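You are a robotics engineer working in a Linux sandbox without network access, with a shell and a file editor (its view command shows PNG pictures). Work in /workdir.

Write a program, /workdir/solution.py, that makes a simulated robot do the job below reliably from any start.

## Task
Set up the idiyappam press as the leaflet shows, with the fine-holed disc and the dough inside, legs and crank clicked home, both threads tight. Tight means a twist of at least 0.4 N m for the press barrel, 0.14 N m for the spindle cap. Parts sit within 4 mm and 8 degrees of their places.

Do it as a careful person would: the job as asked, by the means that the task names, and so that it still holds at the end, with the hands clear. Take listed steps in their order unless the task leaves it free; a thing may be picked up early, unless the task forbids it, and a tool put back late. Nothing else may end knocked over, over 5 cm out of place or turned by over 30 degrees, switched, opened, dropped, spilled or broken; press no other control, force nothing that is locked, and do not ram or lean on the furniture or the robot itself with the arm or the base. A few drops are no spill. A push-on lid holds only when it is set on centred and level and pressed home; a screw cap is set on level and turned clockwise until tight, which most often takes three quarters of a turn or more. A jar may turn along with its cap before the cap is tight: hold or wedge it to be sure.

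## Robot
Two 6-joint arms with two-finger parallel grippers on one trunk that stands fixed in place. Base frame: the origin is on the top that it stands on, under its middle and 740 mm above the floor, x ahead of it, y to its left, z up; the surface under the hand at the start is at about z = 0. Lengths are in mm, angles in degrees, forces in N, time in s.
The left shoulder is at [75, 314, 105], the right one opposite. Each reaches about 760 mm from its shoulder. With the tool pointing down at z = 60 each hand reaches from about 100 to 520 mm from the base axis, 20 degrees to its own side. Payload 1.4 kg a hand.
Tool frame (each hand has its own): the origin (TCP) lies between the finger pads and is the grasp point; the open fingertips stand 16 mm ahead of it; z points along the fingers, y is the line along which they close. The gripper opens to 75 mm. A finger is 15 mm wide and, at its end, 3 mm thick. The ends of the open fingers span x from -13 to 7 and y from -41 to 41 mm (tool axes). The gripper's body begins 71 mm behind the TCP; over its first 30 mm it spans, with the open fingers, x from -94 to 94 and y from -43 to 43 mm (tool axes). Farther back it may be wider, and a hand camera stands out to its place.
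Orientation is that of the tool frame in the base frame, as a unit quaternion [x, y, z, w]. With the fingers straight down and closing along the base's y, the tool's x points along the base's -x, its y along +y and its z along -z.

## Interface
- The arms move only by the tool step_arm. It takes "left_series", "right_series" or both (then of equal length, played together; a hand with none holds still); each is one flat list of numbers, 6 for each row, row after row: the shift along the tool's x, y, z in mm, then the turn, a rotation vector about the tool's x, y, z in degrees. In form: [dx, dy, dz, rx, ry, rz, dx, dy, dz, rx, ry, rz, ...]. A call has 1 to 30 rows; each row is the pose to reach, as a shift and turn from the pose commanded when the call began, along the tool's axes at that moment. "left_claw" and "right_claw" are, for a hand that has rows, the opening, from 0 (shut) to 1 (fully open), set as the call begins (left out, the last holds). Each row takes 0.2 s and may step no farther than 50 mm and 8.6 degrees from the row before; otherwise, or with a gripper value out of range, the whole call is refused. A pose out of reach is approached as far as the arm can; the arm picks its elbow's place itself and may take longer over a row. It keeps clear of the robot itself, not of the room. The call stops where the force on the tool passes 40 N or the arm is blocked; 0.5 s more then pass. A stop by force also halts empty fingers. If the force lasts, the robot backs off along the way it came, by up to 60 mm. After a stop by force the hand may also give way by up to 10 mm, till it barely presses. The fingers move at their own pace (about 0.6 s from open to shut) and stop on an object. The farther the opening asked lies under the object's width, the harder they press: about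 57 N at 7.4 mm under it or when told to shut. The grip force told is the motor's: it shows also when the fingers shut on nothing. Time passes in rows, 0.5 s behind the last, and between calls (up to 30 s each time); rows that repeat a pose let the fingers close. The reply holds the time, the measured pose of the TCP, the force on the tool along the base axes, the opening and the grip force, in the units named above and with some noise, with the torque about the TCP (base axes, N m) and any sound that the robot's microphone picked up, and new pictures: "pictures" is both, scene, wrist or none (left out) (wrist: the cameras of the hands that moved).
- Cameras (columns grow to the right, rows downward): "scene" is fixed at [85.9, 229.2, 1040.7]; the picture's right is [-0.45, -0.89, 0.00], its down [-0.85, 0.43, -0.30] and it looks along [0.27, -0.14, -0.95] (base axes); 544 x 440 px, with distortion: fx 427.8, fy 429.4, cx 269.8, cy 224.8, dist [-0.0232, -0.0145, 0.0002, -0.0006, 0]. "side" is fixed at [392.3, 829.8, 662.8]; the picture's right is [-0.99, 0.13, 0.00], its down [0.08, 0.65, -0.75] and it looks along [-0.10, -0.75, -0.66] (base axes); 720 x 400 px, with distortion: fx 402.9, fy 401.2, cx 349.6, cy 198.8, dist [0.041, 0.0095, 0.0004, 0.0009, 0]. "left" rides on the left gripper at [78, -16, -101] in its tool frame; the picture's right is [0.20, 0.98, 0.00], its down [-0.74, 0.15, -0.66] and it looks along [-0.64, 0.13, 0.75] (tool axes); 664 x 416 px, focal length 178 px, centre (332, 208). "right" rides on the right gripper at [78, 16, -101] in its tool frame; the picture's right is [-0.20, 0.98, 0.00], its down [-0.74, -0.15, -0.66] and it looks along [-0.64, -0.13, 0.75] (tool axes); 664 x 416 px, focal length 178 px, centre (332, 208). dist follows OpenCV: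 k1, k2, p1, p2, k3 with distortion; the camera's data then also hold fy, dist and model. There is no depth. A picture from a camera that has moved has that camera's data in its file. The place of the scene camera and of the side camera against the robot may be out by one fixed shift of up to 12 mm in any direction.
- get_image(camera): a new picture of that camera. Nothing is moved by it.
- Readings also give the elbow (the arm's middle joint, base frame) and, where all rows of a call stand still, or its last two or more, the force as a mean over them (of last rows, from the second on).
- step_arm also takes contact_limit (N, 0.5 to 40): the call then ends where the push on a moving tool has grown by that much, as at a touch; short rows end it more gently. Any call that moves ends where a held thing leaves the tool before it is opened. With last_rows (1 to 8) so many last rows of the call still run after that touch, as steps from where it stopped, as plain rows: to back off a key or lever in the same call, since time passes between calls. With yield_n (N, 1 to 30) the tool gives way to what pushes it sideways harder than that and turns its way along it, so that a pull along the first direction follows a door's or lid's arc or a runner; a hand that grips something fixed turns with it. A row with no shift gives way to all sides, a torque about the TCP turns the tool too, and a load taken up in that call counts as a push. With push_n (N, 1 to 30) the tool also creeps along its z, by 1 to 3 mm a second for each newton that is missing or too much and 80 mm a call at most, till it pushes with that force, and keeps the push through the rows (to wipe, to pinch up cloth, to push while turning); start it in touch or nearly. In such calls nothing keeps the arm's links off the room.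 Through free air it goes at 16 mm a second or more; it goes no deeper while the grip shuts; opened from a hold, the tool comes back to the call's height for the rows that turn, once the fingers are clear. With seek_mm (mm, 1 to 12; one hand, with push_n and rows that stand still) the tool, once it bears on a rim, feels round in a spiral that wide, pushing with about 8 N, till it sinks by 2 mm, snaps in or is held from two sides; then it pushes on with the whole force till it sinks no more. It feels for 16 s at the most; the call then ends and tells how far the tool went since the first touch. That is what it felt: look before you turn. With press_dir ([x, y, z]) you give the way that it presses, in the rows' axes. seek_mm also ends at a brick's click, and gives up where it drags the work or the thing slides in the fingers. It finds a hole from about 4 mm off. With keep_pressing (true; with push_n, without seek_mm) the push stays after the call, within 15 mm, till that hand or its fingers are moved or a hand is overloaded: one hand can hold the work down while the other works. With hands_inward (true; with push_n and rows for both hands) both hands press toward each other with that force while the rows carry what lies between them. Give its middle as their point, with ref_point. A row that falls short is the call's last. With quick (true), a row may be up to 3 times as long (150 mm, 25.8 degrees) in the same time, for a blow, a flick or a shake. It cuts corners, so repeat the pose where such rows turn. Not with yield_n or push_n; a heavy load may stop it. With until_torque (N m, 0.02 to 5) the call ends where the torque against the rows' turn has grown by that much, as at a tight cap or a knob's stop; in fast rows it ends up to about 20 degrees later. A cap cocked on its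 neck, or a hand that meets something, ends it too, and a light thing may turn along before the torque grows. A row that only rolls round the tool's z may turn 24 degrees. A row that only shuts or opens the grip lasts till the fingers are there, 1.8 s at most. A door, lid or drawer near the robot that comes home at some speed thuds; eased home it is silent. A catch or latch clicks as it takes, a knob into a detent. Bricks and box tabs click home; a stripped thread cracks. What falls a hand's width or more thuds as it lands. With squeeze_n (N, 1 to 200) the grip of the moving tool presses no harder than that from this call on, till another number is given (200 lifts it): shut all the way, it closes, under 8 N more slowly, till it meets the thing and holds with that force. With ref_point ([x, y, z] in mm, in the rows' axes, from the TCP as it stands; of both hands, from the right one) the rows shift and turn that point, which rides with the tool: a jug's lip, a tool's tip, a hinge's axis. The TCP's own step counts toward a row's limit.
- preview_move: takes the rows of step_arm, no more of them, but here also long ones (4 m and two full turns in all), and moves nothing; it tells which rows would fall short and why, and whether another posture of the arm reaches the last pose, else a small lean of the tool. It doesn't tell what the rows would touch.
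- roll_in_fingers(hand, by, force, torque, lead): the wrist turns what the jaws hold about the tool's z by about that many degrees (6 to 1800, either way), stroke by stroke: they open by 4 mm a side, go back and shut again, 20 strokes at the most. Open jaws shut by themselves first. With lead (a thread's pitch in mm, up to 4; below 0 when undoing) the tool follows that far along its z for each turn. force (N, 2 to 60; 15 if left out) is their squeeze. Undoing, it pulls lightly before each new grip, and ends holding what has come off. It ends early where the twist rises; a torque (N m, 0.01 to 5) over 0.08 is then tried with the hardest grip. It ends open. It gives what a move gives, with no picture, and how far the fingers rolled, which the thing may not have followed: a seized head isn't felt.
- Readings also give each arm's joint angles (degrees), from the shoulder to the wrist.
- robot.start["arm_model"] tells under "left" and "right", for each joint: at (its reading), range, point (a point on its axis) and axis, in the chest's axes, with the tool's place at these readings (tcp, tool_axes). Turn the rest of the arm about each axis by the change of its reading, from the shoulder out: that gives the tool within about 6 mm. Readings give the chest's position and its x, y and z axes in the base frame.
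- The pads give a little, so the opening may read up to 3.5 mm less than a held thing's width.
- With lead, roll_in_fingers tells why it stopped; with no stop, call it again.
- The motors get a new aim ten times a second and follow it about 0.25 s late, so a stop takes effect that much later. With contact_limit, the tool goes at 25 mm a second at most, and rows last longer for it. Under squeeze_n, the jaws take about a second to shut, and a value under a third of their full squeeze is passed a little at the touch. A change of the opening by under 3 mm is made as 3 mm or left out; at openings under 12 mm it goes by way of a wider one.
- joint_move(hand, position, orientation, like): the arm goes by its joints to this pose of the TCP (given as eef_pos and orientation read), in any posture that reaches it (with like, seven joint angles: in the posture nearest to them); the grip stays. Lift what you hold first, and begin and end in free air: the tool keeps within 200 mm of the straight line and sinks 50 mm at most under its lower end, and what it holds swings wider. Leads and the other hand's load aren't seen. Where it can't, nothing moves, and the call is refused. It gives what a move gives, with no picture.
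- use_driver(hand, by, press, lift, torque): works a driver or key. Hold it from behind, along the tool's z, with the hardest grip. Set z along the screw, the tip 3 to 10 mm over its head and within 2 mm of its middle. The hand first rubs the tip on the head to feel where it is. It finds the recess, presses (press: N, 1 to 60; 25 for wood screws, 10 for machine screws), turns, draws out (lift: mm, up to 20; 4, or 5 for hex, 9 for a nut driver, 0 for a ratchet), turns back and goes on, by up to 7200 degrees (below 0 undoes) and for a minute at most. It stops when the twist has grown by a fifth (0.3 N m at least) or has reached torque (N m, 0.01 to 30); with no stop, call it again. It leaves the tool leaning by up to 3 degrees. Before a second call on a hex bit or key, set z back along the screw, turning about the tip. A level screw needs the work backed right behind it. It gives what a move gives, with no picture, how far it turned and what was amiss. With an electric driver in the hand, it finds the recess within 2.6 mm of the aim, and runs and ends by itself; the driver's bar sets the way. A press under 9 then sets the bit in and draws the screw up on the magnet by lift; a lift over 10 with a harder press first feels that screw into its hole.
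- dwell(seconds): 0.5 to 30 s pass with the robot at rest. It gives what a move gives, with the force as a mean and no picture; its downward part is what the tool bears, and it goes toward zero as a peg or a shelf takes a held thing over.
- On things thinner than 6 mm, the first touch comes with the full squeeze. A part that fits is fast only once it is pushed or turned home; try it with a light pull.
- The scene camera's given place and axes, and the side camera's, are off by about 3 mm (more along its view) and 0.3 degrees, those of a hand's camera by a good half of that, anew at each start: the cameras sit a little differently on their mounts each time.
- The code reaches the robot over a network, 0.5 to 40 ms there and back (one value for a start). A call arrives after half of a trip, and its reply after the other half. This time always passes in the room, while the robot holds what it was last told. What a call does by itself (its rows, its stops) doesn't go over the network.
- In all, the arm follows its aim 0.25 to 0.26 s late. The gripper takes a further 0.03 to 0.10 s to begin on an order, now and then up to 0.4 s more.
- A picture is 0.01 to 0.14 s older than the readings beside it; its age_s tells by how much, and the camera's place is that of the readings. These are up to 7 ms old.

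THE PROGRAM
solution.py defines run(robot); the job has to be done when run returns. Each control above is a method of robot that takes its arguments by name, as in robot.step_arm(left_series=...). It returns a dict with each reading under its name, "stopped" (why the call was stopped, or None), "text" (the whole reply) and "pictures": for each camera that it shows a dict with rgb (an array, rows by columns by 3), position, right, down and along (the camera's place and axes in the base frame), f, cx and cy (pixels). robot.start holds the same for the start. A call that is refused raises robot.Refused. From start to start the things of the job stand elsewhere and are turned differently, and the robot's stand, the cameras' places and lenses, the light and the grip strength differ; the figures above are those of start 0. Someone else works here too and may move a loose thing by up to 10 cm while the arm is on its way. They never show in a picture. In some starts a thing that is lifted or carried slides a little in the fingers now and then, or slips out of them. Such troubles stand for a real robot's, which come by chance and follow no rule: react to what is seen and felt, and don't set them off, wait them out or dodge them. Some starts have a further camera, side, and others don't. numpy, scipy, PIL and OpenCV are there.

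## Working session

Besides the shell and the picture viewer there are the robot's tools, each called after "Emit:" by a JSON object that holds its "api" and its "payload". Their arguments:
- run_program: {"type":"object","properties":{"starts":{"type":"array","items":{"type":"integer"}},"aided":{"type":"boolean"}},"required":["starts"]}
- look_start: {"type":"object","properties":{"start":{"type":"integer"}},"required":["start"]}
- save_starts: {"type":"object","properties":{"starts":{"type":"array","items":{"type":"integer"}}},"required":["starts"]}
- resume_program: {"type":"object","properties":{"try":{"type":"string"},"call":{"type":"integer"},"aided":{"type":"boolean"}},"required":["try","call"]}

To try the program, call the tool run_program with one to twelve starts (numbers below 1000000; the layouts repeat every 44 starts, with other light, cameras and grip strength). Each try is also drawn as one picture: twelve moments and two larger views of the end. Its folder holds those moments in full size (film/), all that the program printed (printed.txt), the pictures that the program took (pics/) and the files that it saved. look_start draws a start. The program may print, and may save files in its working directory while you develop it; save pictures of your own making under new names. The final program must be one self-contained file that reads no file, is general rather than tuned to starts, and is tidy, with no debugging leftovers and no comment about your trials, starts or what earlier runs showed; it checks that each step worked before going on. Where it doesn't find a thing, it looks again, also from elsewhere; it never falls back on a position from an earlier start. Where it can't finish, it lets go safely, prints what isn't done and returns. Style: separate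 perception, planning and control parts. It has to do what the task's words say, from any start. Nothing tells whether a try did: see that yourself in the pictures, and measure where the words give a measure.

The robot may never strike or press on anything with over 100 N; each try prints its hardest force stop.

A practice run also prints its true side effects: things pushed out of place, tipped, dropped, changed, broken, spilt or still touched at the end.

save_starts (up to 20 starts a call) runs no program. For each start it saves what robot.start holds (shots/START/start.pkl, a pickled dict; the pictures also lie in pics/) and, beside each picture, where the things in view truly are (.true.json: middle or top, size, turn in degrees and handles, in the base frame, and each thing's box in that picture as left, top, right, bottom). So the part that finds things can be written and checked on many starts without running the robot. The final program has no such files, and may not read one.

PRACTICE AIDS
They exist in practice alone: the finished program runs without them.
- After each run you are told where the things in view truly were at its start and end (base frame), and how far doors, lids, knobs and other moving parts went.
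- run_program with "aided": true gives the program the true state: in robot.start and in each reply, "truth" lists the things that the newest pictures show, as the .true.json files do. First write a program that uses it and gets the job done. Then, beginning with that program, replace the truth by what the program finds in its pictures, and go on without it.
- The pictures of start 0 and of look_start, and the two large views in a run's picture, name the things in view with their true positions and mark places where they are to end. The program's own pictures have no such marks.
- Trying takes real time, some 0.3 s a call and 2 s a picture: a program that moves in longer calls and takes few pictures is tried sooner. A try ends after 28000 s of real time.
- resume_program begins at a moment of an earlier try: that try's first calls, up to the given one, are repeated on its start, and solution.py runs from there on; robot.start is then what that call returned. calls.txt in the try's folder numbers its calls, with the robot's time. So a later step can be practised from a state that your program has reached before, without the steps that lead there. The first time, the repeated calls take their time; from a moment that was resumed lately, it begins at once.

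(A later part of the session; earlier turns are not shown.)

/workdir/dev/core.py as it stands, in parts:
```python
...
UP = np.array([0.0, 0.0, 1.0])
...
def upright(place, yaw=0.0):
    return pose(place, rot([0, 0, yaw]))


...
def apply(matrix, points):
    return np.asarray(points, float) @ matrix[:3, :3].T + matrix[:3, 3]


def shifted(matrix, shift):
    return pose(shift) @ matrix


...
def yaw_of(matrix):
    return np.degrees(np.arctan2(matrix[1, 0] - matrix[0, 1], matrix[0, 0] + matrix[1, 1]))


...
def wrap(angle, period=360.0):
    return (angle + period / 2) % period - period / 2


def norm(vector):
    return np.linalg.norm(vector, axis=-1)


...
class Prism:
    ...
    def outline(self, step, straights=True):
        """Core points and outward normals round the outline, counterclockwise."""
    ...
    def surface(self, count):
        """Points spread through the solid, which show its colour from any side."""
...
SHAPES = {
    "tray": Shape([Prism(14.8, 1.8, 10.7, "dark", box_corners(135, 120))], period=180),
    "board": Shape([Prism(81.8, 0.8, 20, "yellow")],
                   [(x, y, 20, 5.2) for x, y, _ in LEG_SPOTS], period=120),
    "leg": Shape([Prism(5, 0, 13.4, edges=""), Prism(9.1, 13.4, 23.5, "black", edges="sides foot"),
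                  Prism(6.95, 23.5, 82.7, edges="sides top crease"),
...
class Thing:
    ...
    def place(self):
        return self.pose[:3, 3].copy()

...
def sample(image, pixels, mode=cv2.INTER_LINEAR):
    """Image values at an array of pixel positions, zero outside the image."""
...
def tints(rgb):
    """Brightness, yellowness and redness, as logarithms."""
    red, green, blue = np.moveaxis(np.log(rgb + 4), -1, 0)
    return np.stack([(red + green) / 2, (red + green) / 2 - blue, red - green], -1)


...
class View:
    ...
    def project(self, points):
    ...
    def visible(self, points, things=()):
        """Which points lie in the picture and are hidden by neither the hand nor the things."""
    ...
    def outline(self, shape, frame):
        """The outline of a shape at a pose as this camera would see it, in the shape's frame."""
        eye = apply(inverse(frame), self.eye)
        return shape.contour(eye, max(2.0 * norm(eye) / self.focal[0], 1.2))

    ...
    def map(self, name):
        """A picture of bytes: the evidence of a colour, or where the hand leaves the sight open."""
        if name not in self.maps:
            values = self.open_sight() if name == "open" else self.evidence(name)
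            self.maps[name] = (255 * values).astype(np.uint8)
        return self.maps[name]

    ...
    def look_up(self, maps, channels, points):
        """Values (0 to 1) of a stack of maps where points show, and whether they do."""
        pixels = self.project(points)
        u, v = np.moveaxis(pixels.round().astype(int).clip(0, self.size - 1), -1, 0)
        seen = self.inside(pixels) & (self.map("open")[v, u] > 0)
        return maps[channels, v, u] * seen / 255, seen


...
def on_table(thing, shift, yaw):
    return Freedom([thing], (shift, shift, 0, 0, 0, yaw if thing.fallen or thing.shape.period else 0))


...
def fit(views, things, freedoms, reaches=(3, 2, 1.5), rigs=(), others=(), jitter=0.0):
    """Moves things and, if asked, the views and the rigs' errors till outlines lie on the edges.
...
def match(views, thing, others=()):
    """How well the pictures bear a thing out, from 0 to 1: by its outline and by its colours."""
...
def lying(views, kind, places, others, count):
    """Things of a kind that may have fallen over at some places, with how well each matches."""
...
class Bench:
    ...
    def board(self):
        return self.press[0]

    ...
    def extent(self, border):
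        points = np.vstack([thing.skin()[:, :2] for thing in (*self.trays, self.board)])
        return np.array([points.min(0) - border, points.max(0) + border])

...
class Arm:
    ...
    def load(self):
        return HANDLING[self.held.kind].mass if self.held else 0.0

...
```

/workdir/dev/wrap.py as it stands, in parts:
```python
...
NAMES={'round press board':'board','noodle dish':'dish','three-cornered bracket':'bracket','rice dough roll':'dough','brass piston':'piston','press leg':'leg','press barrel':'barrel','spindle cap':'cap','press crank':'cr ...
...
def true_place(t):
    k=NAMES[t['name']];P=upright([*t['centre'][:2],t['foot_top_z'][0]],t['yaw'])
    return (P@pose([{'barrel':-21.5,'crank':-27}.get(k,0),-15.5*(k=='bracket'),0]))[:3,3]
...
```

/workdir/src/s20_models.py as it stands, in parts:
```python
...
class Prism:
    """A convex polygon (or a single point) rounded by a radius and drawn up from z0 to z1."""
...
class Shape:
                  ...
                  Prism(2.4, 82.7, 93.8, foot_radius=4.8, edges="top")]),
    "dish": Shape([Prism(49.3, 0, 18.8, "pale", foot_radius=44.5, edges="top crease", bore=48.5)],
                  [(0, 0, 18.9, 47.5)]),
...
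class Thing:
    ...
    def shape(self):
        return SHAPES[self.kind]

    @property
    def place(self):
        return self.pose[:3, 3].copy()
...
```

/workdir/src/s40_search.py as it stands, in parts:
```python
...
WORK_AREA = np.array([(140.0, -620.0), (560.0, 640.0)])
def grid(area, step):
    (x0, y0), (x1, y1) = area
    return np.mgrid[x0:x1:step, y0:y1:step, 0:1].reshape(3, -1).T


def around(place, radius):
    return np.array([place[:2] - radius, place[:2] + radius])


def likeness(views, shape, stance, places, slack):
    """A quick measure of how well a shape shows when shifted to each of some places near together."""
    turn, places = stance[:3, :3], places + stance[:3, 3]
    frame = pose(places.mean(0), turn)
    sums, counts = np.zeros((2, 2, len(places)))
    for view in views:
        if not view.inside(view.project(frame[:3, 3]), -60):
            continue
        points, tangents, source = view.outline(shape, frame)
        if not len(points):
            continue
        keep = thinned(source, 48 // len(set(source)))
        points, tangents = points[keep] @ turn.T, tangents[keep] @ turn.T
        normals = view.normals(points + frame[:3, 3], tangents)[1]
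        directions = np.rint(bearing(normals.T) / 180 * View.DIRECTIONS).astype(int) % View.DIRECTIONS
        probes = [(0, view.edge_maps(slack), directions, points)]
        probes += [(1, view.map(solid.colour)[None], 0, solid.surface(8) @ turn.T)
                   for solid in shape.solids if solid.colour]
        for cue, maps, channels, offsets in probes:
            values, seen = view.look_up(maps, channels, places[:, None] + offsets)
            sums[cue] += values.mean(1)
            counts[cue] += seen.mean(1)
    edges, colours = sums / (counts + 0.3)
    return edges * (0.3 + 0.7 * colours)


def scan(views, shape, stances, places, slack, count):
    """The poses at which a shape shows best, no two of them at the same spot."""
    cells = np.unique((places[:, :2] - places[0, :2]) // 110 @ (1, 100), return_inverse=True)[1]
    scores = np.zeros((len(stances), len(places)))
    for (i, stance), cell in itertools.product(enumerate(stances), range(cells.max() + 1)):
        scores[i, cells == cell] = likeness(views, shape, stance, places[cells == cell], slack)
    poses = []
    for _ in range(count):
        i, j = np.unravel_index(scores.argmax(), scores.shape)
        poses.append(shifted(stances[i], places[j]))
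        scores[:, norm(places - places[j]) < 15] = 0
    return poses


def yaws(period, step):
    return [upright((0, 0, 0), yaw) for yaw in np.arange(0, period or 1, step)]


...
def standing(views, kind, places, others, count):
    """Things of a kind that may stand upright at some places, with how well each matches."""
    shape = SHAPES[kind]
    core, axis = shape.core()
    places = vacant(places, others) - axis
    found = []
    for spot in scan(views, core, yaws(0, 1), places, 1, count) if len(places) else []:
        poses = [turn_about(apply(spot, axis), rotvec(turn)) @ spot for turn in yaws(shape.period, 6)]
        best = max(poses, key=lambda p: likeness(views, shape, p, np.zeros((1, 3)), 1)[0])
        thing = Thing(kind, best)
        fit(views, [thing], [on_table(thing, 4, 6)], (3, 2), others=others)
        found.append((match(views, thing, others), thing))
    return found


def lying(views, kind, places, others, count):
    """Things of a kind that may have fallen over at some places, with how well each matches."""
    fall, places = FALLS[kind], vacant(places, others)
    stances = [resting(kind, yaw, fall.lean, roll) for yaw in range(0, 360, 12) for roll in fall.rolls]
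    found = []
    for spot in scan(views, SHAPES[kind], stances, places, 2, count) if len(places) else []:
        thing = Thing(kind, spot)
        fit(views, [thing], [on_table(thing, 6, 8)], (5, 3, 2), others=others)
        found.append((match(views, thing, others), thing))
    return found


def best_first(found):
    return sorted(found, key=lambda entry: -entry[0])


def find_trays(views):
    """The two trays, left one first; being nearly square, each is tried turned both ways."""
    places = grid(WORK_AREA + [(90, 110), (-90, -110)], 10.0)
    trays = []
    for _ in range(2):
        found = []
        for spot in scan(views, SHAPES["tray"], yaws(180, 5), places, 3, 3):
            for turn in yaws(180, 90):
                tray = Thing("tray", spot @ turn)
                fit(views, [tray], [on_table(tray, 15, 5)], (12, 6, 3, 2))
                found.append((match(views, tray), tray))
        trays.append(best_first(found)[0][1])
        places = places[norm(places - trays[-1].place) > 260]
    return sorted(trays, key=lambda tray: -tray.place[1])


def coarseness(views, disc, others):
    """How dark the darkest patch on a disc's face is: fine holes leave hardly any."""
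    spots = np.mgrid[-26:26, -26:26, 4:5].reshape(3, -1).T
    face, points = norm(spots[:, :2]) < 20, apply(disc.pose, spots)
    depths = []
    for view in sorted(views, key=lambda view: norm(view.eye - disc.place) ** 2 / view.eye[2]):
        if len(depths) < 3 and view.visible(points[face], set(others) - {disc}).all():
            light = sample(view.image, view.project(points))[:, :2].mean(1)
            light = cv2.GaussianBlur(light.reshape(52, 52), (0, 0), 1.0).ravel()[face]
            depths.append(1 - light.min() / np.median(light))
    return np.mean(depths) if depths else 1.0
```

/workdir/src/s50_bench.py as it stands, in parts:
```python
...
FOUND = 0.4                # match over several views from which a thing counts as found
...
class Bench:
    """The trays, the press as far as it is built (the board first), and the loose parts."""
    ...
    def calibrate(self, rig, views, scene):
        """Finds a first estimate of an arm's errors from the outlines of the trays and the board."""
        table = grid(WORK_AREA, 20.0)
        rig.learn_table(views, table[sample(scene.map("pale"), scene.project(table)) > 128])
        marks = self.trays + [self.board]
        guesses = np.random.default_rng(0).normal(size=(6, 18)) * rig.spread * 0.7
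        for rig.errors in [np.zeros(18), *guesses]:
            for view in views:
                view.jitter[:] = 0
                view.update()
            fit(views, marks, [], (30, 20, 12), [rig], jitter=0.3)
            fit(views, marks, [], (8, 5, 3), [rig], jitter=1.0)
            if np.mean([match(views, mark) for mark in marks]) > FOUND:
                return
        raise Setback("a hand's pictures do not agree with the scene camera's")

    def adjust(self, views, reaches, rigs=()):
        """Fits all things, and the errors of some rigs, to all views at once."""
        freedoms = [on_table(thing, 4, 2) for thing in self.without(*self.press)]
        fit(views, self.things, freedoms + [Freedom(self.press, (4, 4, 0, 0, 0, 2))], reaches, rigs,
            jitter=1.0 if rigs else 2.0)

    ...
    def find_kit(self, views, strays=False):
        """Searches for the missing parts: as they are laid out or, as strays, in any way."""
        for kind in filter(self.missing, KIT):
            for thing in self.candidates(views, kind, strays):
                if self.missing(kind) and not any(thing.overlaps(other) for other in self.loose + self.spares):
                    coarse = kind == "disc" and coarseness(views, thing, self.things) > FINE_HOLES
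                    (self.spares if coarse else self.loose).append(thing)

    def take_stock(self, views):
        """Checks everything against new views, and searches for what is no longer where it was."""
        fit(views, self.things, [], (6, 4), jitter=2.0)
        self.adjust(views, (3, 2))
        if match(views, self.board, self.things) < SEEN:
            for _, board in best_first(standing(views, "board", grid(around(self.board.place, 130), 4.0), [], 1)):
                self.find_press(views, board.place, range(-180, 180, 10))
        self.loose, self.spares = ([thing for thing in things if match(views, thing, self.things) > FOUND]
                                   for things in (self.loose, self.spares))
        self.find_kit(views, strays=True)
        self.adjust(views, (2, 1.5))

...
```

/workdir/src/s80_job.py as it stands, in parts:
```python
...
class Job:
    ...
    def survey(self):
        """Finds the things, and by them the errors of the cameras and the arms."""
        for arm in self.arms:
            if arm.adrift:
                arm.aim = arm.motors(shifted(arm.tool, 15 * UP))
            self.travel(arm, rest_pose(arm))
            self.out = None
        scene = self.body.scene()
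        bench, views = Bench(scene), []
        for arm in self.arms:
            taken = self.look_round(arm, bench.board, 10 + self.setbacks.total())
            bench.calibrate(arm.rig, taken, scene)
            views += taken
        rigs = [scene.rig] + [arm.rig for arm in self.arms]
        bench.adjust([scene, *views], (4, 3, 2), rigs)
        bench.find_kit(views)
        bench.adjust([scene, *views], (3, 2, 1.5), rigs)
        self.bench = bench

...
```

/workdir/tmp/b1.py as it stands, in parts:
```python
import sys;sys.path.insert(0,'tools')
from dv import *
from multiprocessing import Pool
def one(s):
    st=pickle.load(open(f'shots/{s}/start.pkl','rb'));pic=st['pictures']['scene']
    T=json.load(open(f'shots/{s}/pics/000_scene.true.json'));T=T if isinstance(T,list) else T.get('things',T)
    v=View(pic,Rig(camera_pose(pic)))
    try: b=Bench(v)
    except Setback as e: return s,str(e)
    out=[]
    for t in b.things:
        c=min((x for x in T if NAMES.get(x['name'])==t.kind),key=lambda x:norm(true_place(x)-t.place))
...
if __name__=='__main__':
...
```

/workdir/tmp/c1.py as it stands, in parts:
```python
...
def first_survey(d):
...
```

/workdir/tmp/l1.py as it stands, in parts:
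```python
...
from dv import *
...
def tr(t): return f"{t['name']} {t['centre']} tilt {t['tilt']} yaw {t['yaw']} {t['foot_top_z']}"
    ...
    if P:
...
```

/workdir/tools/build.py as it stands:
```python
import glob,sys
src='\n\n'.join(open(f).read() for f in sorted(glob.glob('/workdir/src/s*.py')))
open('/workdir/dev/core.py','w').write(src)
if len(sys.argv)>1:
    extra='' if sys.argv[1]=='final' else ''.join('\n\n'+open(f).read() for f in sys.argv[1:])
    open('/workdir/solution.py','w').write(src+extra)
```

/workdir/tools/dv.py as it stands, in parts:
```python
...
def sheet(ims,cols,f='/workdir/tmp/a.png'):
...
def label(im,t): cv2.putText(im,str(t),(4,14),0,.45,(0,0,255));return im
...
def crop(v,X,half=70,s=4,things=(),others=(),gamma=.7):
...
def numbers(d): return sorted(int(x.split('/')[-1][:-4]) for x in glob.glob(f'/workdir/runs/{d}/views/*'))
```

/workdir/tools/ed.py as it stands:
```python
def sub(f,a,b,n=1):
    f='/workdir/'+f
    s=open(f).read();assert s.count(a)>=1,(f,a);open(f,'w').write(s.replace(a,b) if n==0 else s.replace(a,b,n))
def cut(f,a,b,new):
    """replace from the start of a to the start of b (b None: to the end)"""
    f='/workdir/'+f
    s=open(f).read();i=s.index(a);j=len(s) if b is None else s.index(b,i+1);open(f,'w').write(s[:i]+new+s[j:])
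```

View /workdir/tmp/a.png

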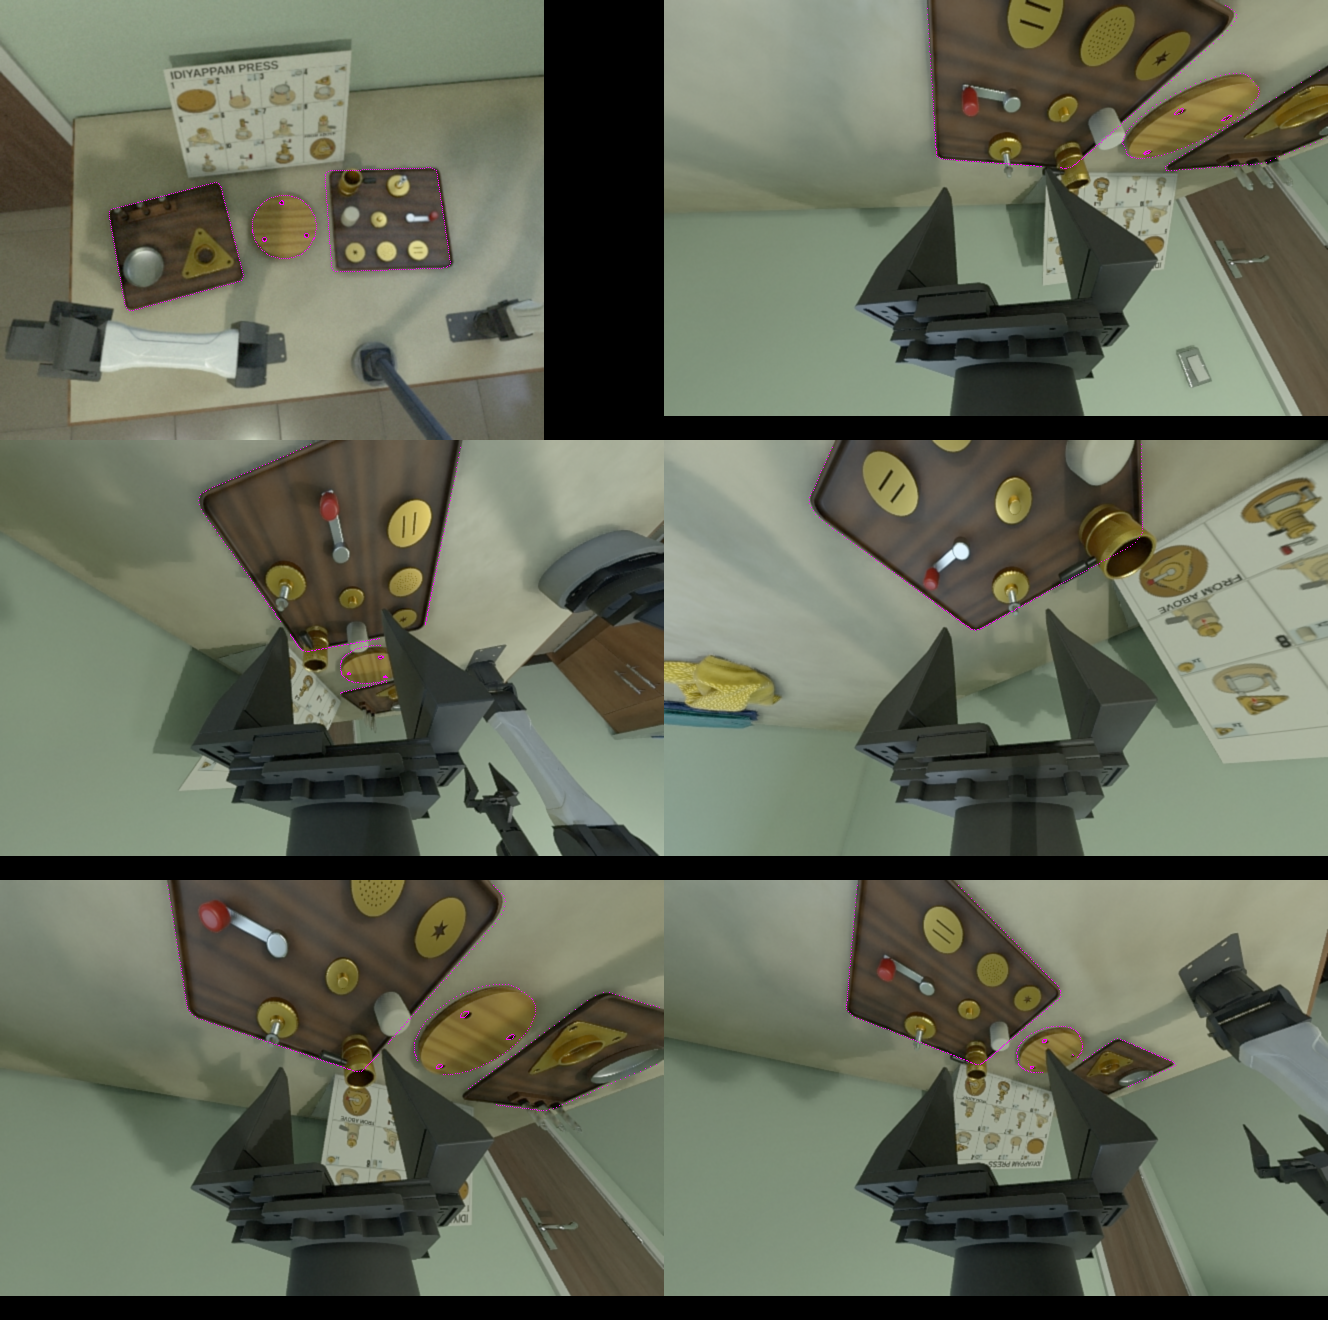

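```bash
cd /workdir; export OMP_NUM_THREADS=1; python - <<'E'
import sys;sys.path.insert(0,'tools')
from ed import *
cut('src/s40_search.py','def find_trays','def coarseness','''def find_trays(views):
    """The two trays, left one first; being nearly square, each is tried turned both ways."""
    shape, places = SHAPES["tray"], grid(WORK_AREA + [(90, 110), (-90, -110)], 10.0)
    trays = []
    for _ in range(2):
        found, rough = [], scan(views, shape, yaws(180, 5), places, 3, 1)[0]
        for turn in (0, 90):
            stances = [upright((0, 0, 0), yaw_of(rough) + turn + more) for more in range(-4, 5, 2)]
            for spot in scan(views, shape, stances, grid(around(rough[:3, 3], 30), 3.0), 1, 2):
                tray = Thing("tray", spot)
                fit(views, [tray], [on_table(tray, 5, 3)], (3, 2))
                found.append((match(views, tray), tray))
        trays.append(best_first(found)[0][1])
        places = places[norm(places - trays[-1].place) > 260]
    return sorted(trays, key=lambda tray: -tray.place[1])


''')
sub('src/s50_bench.py','''        guesses = np.random.default_rng(0).normal(size=(6, 18)) * rig.spread * 0.7''','''        guesses = np.random.default_rng(0).normal(size=(10, 18)) * rig.spread * 0.7''')
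sub('src/s50_bench.py','(30, 20, 12), [rig]','(60, 45, 30, 20, 12), [rig]')
sub('src/s50_bench.py','''            if np.mean([match(views, mark) for mark in marks]) > FOUND:''','''            if np.median([match(views, mark) for mark in marks]) > FOUND + 0.1:''')
sub('src/s80_job.py','''        bench.adjust([scene, *views], (4, 3, 2), rigs)
        bench.find_kit(views)''','''        bench.find_trays_again([scene, *views])
        bench.adjust([scene, *views], (4, 3, 2), rigs)
        bench.find_kit(views)''')
sub('src/s50_bench.py','''    def adjust(self, views, reaches''','''    def find_trays_again(self, views):
        """Searches for the trays anew, unless the views bear both out."""
        if min(match(views, tray, self.things) for tray in self.trays) < FOUND:
            self.trays = find_trays(views)

    def adjust(self, views, reaches''')
sub('src/s50_bench.py','''        self.adjust(views, (3, 2))
        if match(views, self.board''','''        self.find_trays_again(views)
        self.adjust(views, (3, 2))
        if match(views, self.board''')
E
python tools/build.py; cat > tmp/c4.py <<'E'
import sys;sys.path.insert(0,'tmp')
from c1 import *
for d in sys.argv[1:]:
    scene,V,rigs=first_survey(d);t0=time.time();b=Bench(scene);T=[]
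    for n in numbers(d)[:20]: T+=pickle.load(open(f'runs/{d}/views/{n}.pkl','rb'))['truth']
    E=[]
    for t in b.things:
        c=min((x for x in T if NAMES.get(x['name'])==t.kind),key=lambda x:norm(true_place(x)-t.place));E.append(((t.place-true_place(c))[:2],wrap(yaw_of(t.pose)-c['yaw'],t.shape.period)))
    print(d[2:],[f'{norm(e-E[2][0]):.0f}/{y:.0f}' for e,y in E],[round(match([scene],t),2) for t in b.things],round(time.time()-t0),flush=True)
E
python tmp/c4.py $(ls runs | grep -E "^02[3-6]"); python tmp/b1.py 97 101 142 144 181 184 188 189 | cut -c1-120
```

```text
3_start0 ['2/-0', '1/0', '0/-0'] [0.76, 0.6, 0.72] 6
3_start1 ['1/-0', '1/-0', '0/0'] [0.72, 0.63, 0.76] 5
3_start4 ['2/-0', '0/-0', '0/-0'] [0.65, 0.58, 0.63] 6
3_start5 ['2/0', '1/0', '0/0'] [0.71, 0.6, 0.67] 6
3_start6 ['1/0', '2/0', '0/1'] [0.51, 0.55, 0.68] 6
3_start7 ['1/0', '2/0', '0/-0'] [0.73, 0.65, 0.75] 6
3_start8 ['2/-0', '8/-0', '0/0'] [0.75, 0.56, 0.74] 6
3_start9 ['1/1', '10/0', '0/0'] [0.66, 0.52, 0.72] 5
4_start10 ['1/-0', '1/-0', '0/-0'] [0.7, 0.61, 0.72] 6
4_start11 ['1/-0', '2/0', '0/0'] [0.73, 0.6, 0.71] 6
4_start12 ['1/-0', '1/-0', '0/-0'] [0.67, 0.56, 0.72] 6
4_start13 ['2/0', '2/0', '0/1'] [0.71, 0.67, 0.7] 6
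4_start14 ['1/0', '2/0', '0/0'] [0.75, 0.56, 0.72] 6
4_start15 ['1/0', '1/-0', '0/-0'] [0.76, 0.61, 0.72] 6
4_start16 ['1/0', '9/1', '0/1'] [0.69, 0.5, 0.72] 6
4_start17 ['0/-0', '1/-1', '0/-0'] [0.69, 0.64, 0.78] 6
5_start15 ['1/0', '1/-0', '0/-0'] [0.76, 0.61, 0.71] 6
5_start16 ['1/0', '9/1', '0/1'] [0.69, 0.51, 0.72] 6
5_start44 ['2/-0', '0/0', '0/-0'] [0.77, 0.62, 0.75] 6
5_start45 ['2/-0', '1/-0', '0/0'] [0.76, 0.61, 0.71] 6
5_start46 ['2/1', '3/-0', '0/1'] [0.66, 0.59, 0.71] 6
5_start47 ['1/1', '9/0', '0/0'] [0.71, 0.48, 0.78] 6
5_start48 ['1/-0', '0/-0', '0/-0'] [0.52, 0.58, 0.73] 6
5_start49 ['2/-0', '1/-0', '0/-0'] [0.69, 0.61, 0.77] 5
6_start50 ['1/-0', '2/0', '0/0'] [0.6, 0.62, 0.76] 6
6_start51 ['2/0', '21/-90', '0/-1'] [0.7, 0.35, 0.66] 5
6_start52 ['1/-0', '2/-0', '0/0'] [0.61, 0.59, 0.79] 5
6_start53 ['1/1', '1/0', '0/1'] [0.69, 0.59, 0.74] 5
6_start54 ['1/-0', '1/-0', '0/0'] [0.67, 0.56, 0.75] 6
6_start55 ['2/-0', '1/0', '0/-0'] [0.76, 0.6, 0.69] 6
6_start56 ['1/0', '1/-0', '0/-0'] [0.69, 0.58, 0.7] 6
6_start57 ['3/-0', '1/-0', '0/0'] [0.65, 0.5, 0.73] 5
97 [256. 223. 995.] 479  [-12.   1.] 0 q0.52 [36.  8.] -70 q0.27 [-14.   1.] 0 q0.70
101 [ 104.   57. 1034.] 418  [-13.   0.] -0 q0.68 [-19.  -1.] -1 q0.28 [-17.  -1.] 0 q0.68
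142 [ 259. -399. 1389.] 506  [-1. 12.] -0 q0.67 [11. -4.] 90 q0.42 [-2. 11.] -0 q0.73
144 [275. 217. 999.] 452  [-3. -2.] -0 q0.60 [59.  9.] -75 q0.27 [-5. -3.] -0 q0.73
181 [ 157.  112. 1047.] 456  [ 0. -9.] 0 q0.61 [37. 53.] -73 q0.29 [ -1. -10.] -0 q0.69
184 [  96. -211.  998.] 380  [-1. -3.] -0 q0.55 [ 1. 37.] -0 q0.35 [-1. -4.] 0 q0.74
188 [254. 234. 992.] 495  [-6.  2.] 0 q0.55 [-6.  0.] 0 q0.39 [-7.  1.] 0 q0.76
189 [ 237. -514. 1344.] 515  [-9.  4.] 0 q0.66 [ 6. -9.] -89 q0.35 [-10.   4.] 0 q0.43
```

```bash
cd /workdir; export OMP_NUM_THREADS=1; python - <<'E'
import sys;sys.path.insert(0,'tools')
from ed import *
f='src/s40_search.py'
cut(f,'def find_trays','def coarseness','''def find_trays(views):
    """The two trays, left one first."""
    places, trays = grid(WORK_AREA + [(90, 110), (-90, -110)], 10.0), []
    for _ in range(2):
        found = []
        for spot in scan(functools.partial(rim_contrast, views), yaws(180, 4), places, 2):
            tray = Thing("tray", spot)
            fit(views, [tray], [on_table(tray, 10, 5)], (5, 3, 2))
            found.append((match(views, tray), tray))
        trays.append(best_first(found)[0][1])
        places = places[norm(places - trays[-1].place) > 260]
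    return sorted(trays, key=lambda tray: -tray.place[1])


''')
cut(f,'def scan(','def yaws','''def rim_contrast(views, stance, places):
    """A quick measure of how well a tray's rim parts dark from light at each of some places."""
    tray = SHAPES["tray"].solids[0]
    core, normal = tray.outline(20.0)
    rims = [apply(stance, core + normal * (tray.radius + out) + 6 * UP) for out in (-7, 7)]
    total = 0.0
    for view in views:
        (inner, _), (outer, seen) = (view.look_up(view.map("dark")[None], 0, places[:, None] + rim)
                                     for rim in rims)
        total += (inner * (1 - outer) * seen).mean(1)
    return total


def scan(measure, stances, places, count):
    """The poses that are best by a measure, no two of them at the same spot."""
    cells = np.unique((places[:, :2] - places[0, :2]) // 110 @ (1, 100), return_inverse=True)[1]
    scores = np.zeros((len(stances), len(places)))
    for (i, stance), cell in itertools.product(enumerate(stances), range(cells.max() + 1)):
        scores[i, cells == cell] = measure(stance, places[cells == cell])
    poses = []
    for _ in range(count):
        i, j = np.unravel_index(scores.argmax(), scores.shape)
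        poses.append(shifted(stances[i], places[j]))
        scores[:, norm(places - places[j]) < 15] = 0
    return poses


''')
sub(f,'def likeness(views, shape, stance, places, slack):','def likeness(views, shape, slack, stance, places):')
sub(f,'scan(views, core, yaws(0, 1), places, 1, count)','scan(functools.partial(likeness, views, core, 1), yaws(0, 1), places, count)')
sub(f,'likeness(views, shape, p, np.zeros((1, 3)), 1)','likeness(views, shape, 1, p, np.zeros((1, 3)))')
sub(f,'scan(views, SHAPES[kind], stances, places, 2, count)','scan(functools.partial(likeness, views, SHAPES[kind], 2), stances, places, count)')
E
python tools/build.py; python tmp/c4.py $(ls runs | grep -E "^02[3-6]") | paste - -; python tmp/b1.py 97 101 142 144 181 184 188 189 | cut -c1-120
```

```text
3_start0 ['2/-0', '1/0', '0/-0'] [0.75, 0.6, 0.72] 4	3_start1 ['1/-0', '1/-0', '0/0'] [0.72, 0.63, 0.76] 4
3_start4 ['2/-0', '0/-0', '0/-0'] [0.64, 0.58, 0.62] 4	3_start5 ['2/0', '1/0', '0/0'] [0.71, 0.6, 0.67] 3
3_start6 ['1/0', '2/0', '0/1'] [0.51, 0.55, 0.68] 3	3_start7 ['1/0', '2/0', '0/-0'] [0.73, 0.65, 0.75] 4
3_start8 ['2/-0', '1/-0', '0/0'] [0.75, 0.62, 0.73] 4	3_start9 ['1/1', '1/0', '0/0'] [0.66, 0.57, 0.72] 3
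4_start10 ['1/-0', '1/-0', '0/-0'] [0.7, 0.61, 0.72] 4	4_start11 ['1/-0', '2/0', '0/0'] [0.73, 0.6, 0.71] 4
4_start12 ['1/-0', '1/-0', '0/-0'] [0.67, 0.56, 0.72] 3	4_start13 ['2/0', '2/0', '0/1'] [0.71, 0.67, 0.7] 3
4_start14 ['1/0', '2/0', '0/0'] [0.75, 0.56, 0.72] 4	4_start15 ['1/0', '1/-0', '0/-0'] [0.76, 0.61, 0.72] 4
4_start16 ['1/0', '1/1', '0/1'] [0.69, 0.56, 0.71] 3	4_start17 ['0/-0', '1/-1', '0/-0'] [0.69, 0.64, 0.78] 4
5_start15 ['1/0', '1/-0', '0/-0'] [0.76, 0.61, 0.71] 4	5_start16 ['1/0', '1/1', '0/1'] [0.69, 0.56, 0.72] 3
5_start44 ['2/-0', '0/0', '0/-0'] [0.77, 0.62, 0.75] 3	5_start45 ['2/-0', '1/-0', '0/0'] [0.75, 0.61, 0.71] 4
5_start46 ['2/1', '3/-0', '0/1'] [0.66, 0.59, 0.71] 4	5_start47 ['1/1', '1/0', '0/0'] [0.71, 0.56, 0.78] 4
5_start48 ['1/-0', '0/-0', '0/-0'] [0.52, 0.58, 0.73] 4	5_start49 ['2/-0', '1/-0', '0/-0'] [0.69, 0.61, 0.77] 4
6_start50 ['1/-0', '2/0', '0/0'] [0.6, 0.62, 0.76] 4	6_start51 ['1/0', '1/0', '0/-0'] [0.7, 0.58, 0.66] 4
6_start52 ['1/-0', '2/-0', '0/0'] [0.61, 0.59, 0.79] 4	6_start53 ['1/1', '1/0', '0/1'] [0.69, 0.59, 0.74] 4
6_start54 ['1/-0', '1/-0', '0/0'] [0.67, 0.56, 0.74] 4	6_start55 ['2/-0', '1/0', '0/-0'] [0.76, 0.6, 0.69] 4
6_start56 ['1/0', '1/-0', '0/-0'] [0.69, 0.58, 0.7] 3	6_start57 ['3/-0', '1/-0', '0/0'] [0.65, 0.5, 0.73] 4
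97 [256. 223. 995.] 479  [-12.   0.] 0 q0.53 [-16.  -0.] -0 q0.36 [-14.   0.] 0 q0.69
101 [ 104.   57. 1034.] 418  [-12.   0.] -0 q0.68 [-17.  -1.] -0 q0.30 [-16.  -1.] 0 q0.68
142 [ 259. -399. 1389.] 506  [-1. 12.] -0 q0.67 [11. -4.] 90 q0.42 [-2. 11.] -0 q0.73
144 [275. 217. 999.] 452  [-3. -2.] -0 q0.60 [-6. -4.] -0 q0.34 [-5. -3.] -0 q0.73
181 [ 157.  112. 1047.] 456  [ 0. -9.] 0 q0.59 [ -2. -11.] 0 q0.32 [ -1. -10.] -0 q0.69
184 [  96. -211.  998.] 380  [-1. -3.] -0 q0.56 [ 0. -5.] 0 q0.41 [-1. -5.] 0 q0.74
188 [254. 234. 992.] 495  [-6.  2.] 0 q0.55 [-6.  0.] 0 q0.39 [-7.  2.] 0 q0.76
189 [ 237. -514. 1344.] 515  [-9.  5.] 0 q0.65 [-9.  4.] 0 q0.40 [-11.   4.] 0 q0.43
```

```bash
cd /workdir; export OMP_NUM_THREADS=1; ls runs/026_start5[47]/stock*; grep -h "TIPPED\|DROP" runs/026_start5[47]/printed.txt | head; f=$(ls runs/026_start54/stock* | head -1); python tmp/l1.py $f leg; python - <<'E'
import sys;sys.path.insert(0,'tmp')
from l1 import *
ims=[]
for d in ('54','57'):
    for f in sorted(glob.glob(f'runs/026_start{d}/stock*'),key=lambda x:int(x.split('stock')[1][:-4]))[-3:-2]:
        b,V,T=load(f);X=np.array({'54':(491,-131,7),'57':(427,-80,7)}[d],float)
        t=[t for t in T if t['name']=='press leg' and t['tilt']>45];print(f,[tr(x) for x in t],b.board.place,b.extent(0))
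        W=sorted([v for v in V if v.visible(X[None],b.things)[0]],key=lambda v:norm(v.eye-X))[:4];print(len(W),[round(norm(v.eye-X)) for v in W])
        ims+=[crop(v,X,55,3) for v in W]+[np.zeros((330,330,3),np.uint8)]*(4-len(W))
sheet(ims,4)
E
```

```text
runs/026_start54/stock177.pkl
runs/026_start54/stock212.pkl
runs/026_start54/stock251.pkl
runs/026_start54/stock278.pkl
runs/026_start54/stock309.pkl
runs/026_start54/stock344.pkl
runs/026_start54/stock383.pkl
runs/026_start54/stock86.pkl
runs/026_start57/stock177.pkl
runs/026_start57/stock212.pkl
runs/026_start57/stock251.pkl
runs/026_start57/stock278.pkl
runs/026_start57/stock309.pkl
runs/026_start57/stock344.pkl
runs/026_start57/stock383.pkl
runs/026_start57/stock86.pkl
DROP 57 leg [415.6 -59.4  54.7]
TIPPED 178 press leg [491.0, -131.0, 8.0] 92
TIPPED 213 press leg [491.0, -131.0, 8.0] 92
TIPPED 252 press leg [491.0, -131.0, 8.0] 92
TIPPED 279 press leg [491.0, -131.0, 8.0] 92
TIPPED 310 press leg [491.0, -131.0, 8.0] 92
TIPPED 345 press leg [491.0, -131.0, 8.0] 92
TIPPED 384 press leg [491.0, -131.0, 8.0] 92
DROP 57 leg [434.3 -30.   54.3]
TIPPED 87 press leg [427.0, -80.0, 8.0] 92
[(0.35, array([492., -78.,  10.]), 92), (0.3, array([ 76., 294.,  10.]), 92), (0.3, array([400., 227.,  14.]), 92), (0.3, array([  75., -278.,    0.]), 0), (0.27, array([  69., -253.,   10.]), 92)]
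48.456807136535645 ['press leg [291.0, -199.0, 54.0] tilt 0 yaw -154.0 [7.0, 101.0]', 'press leg [385.0, -145.0, 54.0] tilt 0 yaw -134.0 [7.0, 101.0]', 'press leg [491.0, -131.0, 8.0] tilt 92 yaw 168.0 [-7.0, 23.0]']
runs/026_start54/stock309.pkl ['press leg [491.0, -131.0, 8.0] tilt 92 yaw 168.0 [-7.0, 23.0]'] [ 312.82 -137.39   -0.  ] [[ 174.74 -569.88]
 [ 469.62  325.43]]
4 [385, 388, 434, 448]
runs/026_start57/stock309.pkl ['press leg [427.0, -80.0, 8.0] tilt 92 yaw 177.0 [-6.0, 23.0]'] [ 315.74 -130.83   -0.  ] [[ 197.18 -557.15]
 [ 495.86  272.48]]
4 [330, 360, 368, 375]
```

View /workdir/tmp/a.png

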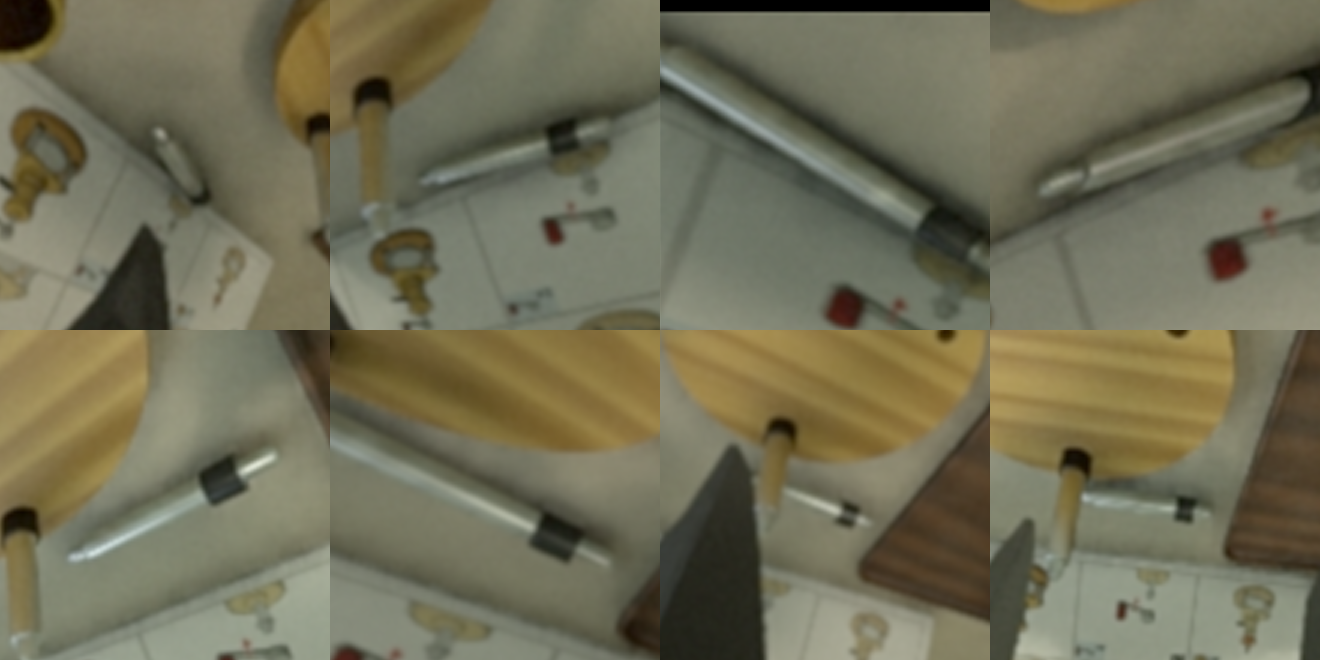

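```bash
cd /workdir; export OMP_NUM_THREADS=1; cat > tmp/l3.py <<'E'
import sys;sys.path.insert(0,'tmp')
from l1 import *
ims=[]
for f,X in (('runs/026_start54/stock177.pkl',(491,-131,0)),('runs/026_start57/stock86.pkl',(427,-80,0)),('runs/026_start57/stock177.pkl',(427,-80,0))):
    b,V,T=load(f);X=np.array(X,float);fit(V,b.things,[],(6,4),jitter=2.0);b.adjust(V,(3,2))
    t0=time.time();R=best_first(lying(V,'leg',grid(around(X,30),6.0),b.things,3));print([(round(q,2),t.place.round()) for q,t in R]);p=R[0][1]
    for v in V:
        P=apply(p.pose,p.shape.solids[1].surface(16));s=v.visible(P,b.things)
        if s.any(): print(round(norm(v.eye-X)),round(match([v],p,b.things),2),np.median(tints(sample(v.image,v.project(P[s])))-v.rig.table_tints,0),sample(v.map('black'),v.project(P[s])).mean()/255,sample(v.map('dark'),v.project(P[s])).mean()/255)
    W=sorted([v for v in V if v.visible(X[None],b.things)[0]],key=lambda v:norm(v.eye-X))[:4]
    ims+=[crop(v,X+7*UP,55,3,[p],b.things) for v in W]
sheet(ims,4)
E
python tmp/l3.py
```

```text
[(0.32, array([489., -77.,  10.])), (0.25, array([481., -78.,  10.])), (0.2, array([499., -76.,  10.]))]
640 0.15 [-0.87  0.05 -0.05] 0.23676470588235293 0.7735294117647059
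437 0.33 [-1.7   0.   -0.07] 0.8688725490196079 0.996078431372549
395 0.38 [-1.69  0.02 -0.11] 0.8848039215686274 0.9955882352941177
476 0.31 [-1.64  0.08 -0.12] 0.8291666666666667 0.9894607843137255
623 0.25 [-0.8   0.11 -0.05] 0.24779411764705883 0.6590686274509804
452 0.23 [-1.59  0.02 -0.07] 0.5590017825311943 0.7903743315508021
390 0.22 [-0.89  0.08 -0.08] 0.2899509803921569 0.6629901960784313
414 0.32 [-1.53  0.09 -0.05] 0.7594771241830065 0.9911764705882353
505 0.3 [-1.88  0.08 -0.09] 0.8676470588235294 0.9946078431372549
[(0.31, array([434., -39.,  10.])), (0.27, array([444., -45.,  10.])), (0.15, array([425., -46.,  10.]))]
502 0.18 [-0.66 -0.11 -0.06] 0.12549019607843137 0.5705882352941176
470 0.34 [-0.87 -0.1  -0.07] 0.307843137254902 0.753921568627451
395 0.36 [-1.55 -0.03 -0.07] 0.6928921568627451 0.9401960784313725
334 0.35 [-1.61  0.   -0.07] 0.8840686274509804 0.9955882352941177
378 0.38 [-1.8   0.13 -0.09] 0.8816176470588235 0.9901960784313726
595 0.17 [-0.8  -0.02 -0.02] 0.2571078431372549 0.6078431372549019
373 0.12 [-1.08  0.11 -0.01] 0.3174019607843137 0.792156862745098
364 0.32 [-1.55  0.   -0.08] 0.7769607843137255 0.9911764705882353
417 0.3 [-0.99 -0.14 -0.08] 0.37401960784313726 0.7958333333333333
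[(0.32, array([434., -39.,  10.])), (0.23, array([445., -49.,  10.])), (0.15, array([ 387., -150.,   10.]))]
503 0.15 [-0.52 -0.11 -0.08] 0.06789215686274509 0.45098039215686275
471 0.3 [-0.8  -0.13 -0.07] 0.3095588235294118 0.7178921568627451
395 0.36 [-1.61 -0.03 -0.08] 0.6737745098039216 0.9252450980392157
334 0.37 [-1.57 -0.   -0.07] 0.8514705882352941 0.9955882352941177
378 0.43 [-1.83  0.15 -0.11] 0.8963235294117647 0.9926470588235294
595 0.14 [-0.62  0.03 -0.02] 0.11911764705882352 0.5561274509803922
372 0.17 [-1.25  0.12 -0.04] 0.42205882352941176 0.8568627450980392
364 0.34 [-1.49  0.01 -0.07] 0.7573529411764706 0.9901960784313726
418 0.31 [-1.05 -0.16 -0.08] 0.40637254901960784 0.8571078431372549
```

View /workdir/tmp/a.png

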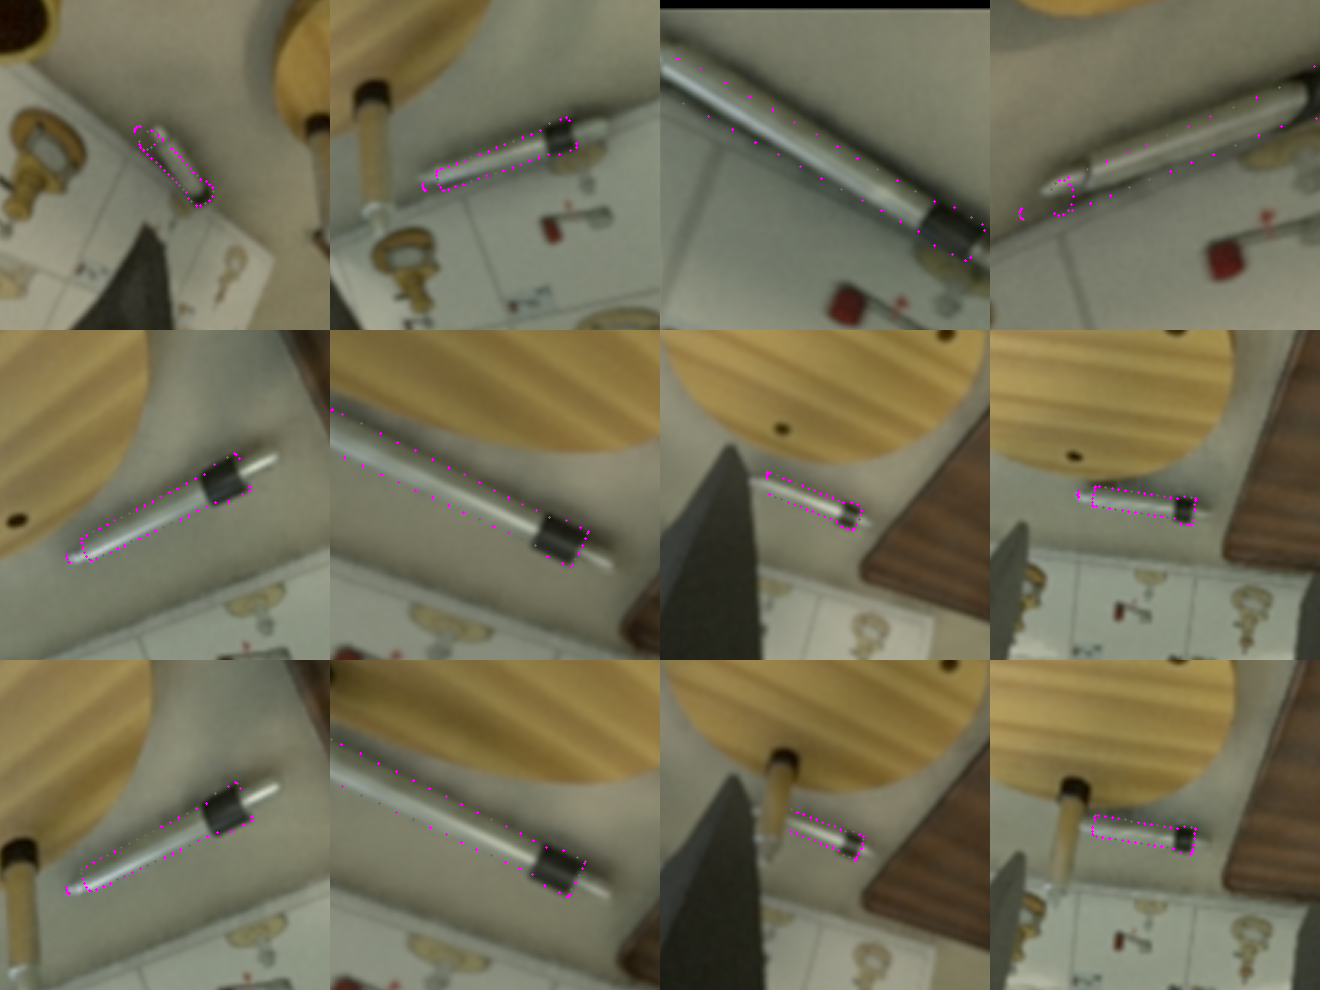

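```bash
cd /workdir; export OMP_NUM_THREADS=1; cp -r src tmp/src_026; python - <<'E'
import sys;sys.path.insert(0,'tools')
from ed import *
f='src/s20_models.py'
sub(f,'''    "dish": Shape(''','''    "lying leg": Shape([Prism(4, 0, 13.4, "pale", edges="sides"),
                        Prism(9.1, 13.4, 23.5, "black", edges="top foot sides crease"),
                        Prism(6.95, 23.5, 82.7, "pale", edges="sides"),
                        Prism(2.4, 82.7, 93.8, foot_radius=4.8, edges="top")]),
    "dish": Shape(''')
sub(f,'''        return SHAPES[self.kind]

    @property
    def place''','''        return SHAPES["lying leg" if self.kind == "leg" and self.fallen else self.kind]

    @property
    def place''')
f='src/s40_search.py'
sub(f,'''    found = []
    for spot in scan(functools.partial(likeness, views, SHAPES[kind], 2)''','''    shape, found = Thing(kind, stances[0]).shape, []
    for spot in scan(functools.partial(likeness, views, shape, 2)''')
E
python tools/build.py; for f in runs/026_start54/stock177.pkl runs/026_start57/stock86.pkl runs/026_start57/stock212.pkl; do python tmp/l1.py $f leg | head -1; done; python tmp/l3.py | grep array
```

```text
[(0.44, array([493., -78.,  10.]), 92), (0.36, array([ 482., -114.,   10.]), 92), (0.32, array([ 302., -536.,   14.]), 92), (0.3, array([  75., -278.,    0.]), 0), (0.29, array([503., -39.,  10.]), 92)]
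[(0.39, array([434., -40.,  10.]), 92), (0.39, array([ 531., -257.,   10.]), 92), (0.36, array([465., 232.,   4.]), 0), (0.34, array([ 529., -156.,   10.]), 92), (0.33, array([526., -21.,  10.]), 92)]
[(0.41, array([434., -41.,  10.]), 92), (0.37, array([ 531., -255.,   10.]), 92), (0.32, array([526., -22.,  10.]), 92), (0.28, array([525.,  53.,  10.]), 92), (0.26, array([  97., -276.,   -0.]), 0)]
[(0.45, array([493., -78.,  10.])), (0.29, array([ 468., -182.,   10.])), (0.27, array([ 506., -201.,   10.]))]
[(0.39, array([434., -40.,  10.])), (0.26, array([ 426., -115.,   10.])), (0.22, array([ 411., -147.,   10.]))]
[(0.4, array([434., -40.,  10.])), (0.3, array([427., -42.,  10.])), (0.25, array([ 426., -115.,   10.]))]
```

```bash
cd /workdir; export OMP_NUM_THREADS=1; python - <<'E'
import sys;sys.path.insert(0,'tools')
from dv import *
num=lambda x:int(x.split('/')[-1].split('_')[0])
ims=[]
for d in (57,54,50,51,55,52):
    P=[x for x in sorted(glob.glob(f'runs/026_start{d}/pics/*_scene.png'),key=num) if num(x)>0]
    a,b=(cv2.GaussianBlur(cv2.imread(p).astype(np.float32),(0,0),1.0) for p in (P[0],P[-1]))
    D=abs(np.log((a+10)/(b+10))).max(-1);print(d,len(P),np.percentile(D,[50,90,97]))
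    im=(255*(b/255)**.7).astype(np.uint8);im[D>.12]=(0,255,255);im[D>.2]=(0,0,255);ims.append(label(im[20:420,50:490].copy(),d))
sheet(ims,3)
E
```

```text
57 9 [0.02 0.06 0.1 ]
54 9 [0.01 0.02 0.07]
50 11 [0.01 0.09 0.41]
51 8 [0.02 0.06 0.28]
55 9 [0.01 0.02 0.08]
52 3 [0.01 0.05 0.3 ]
```

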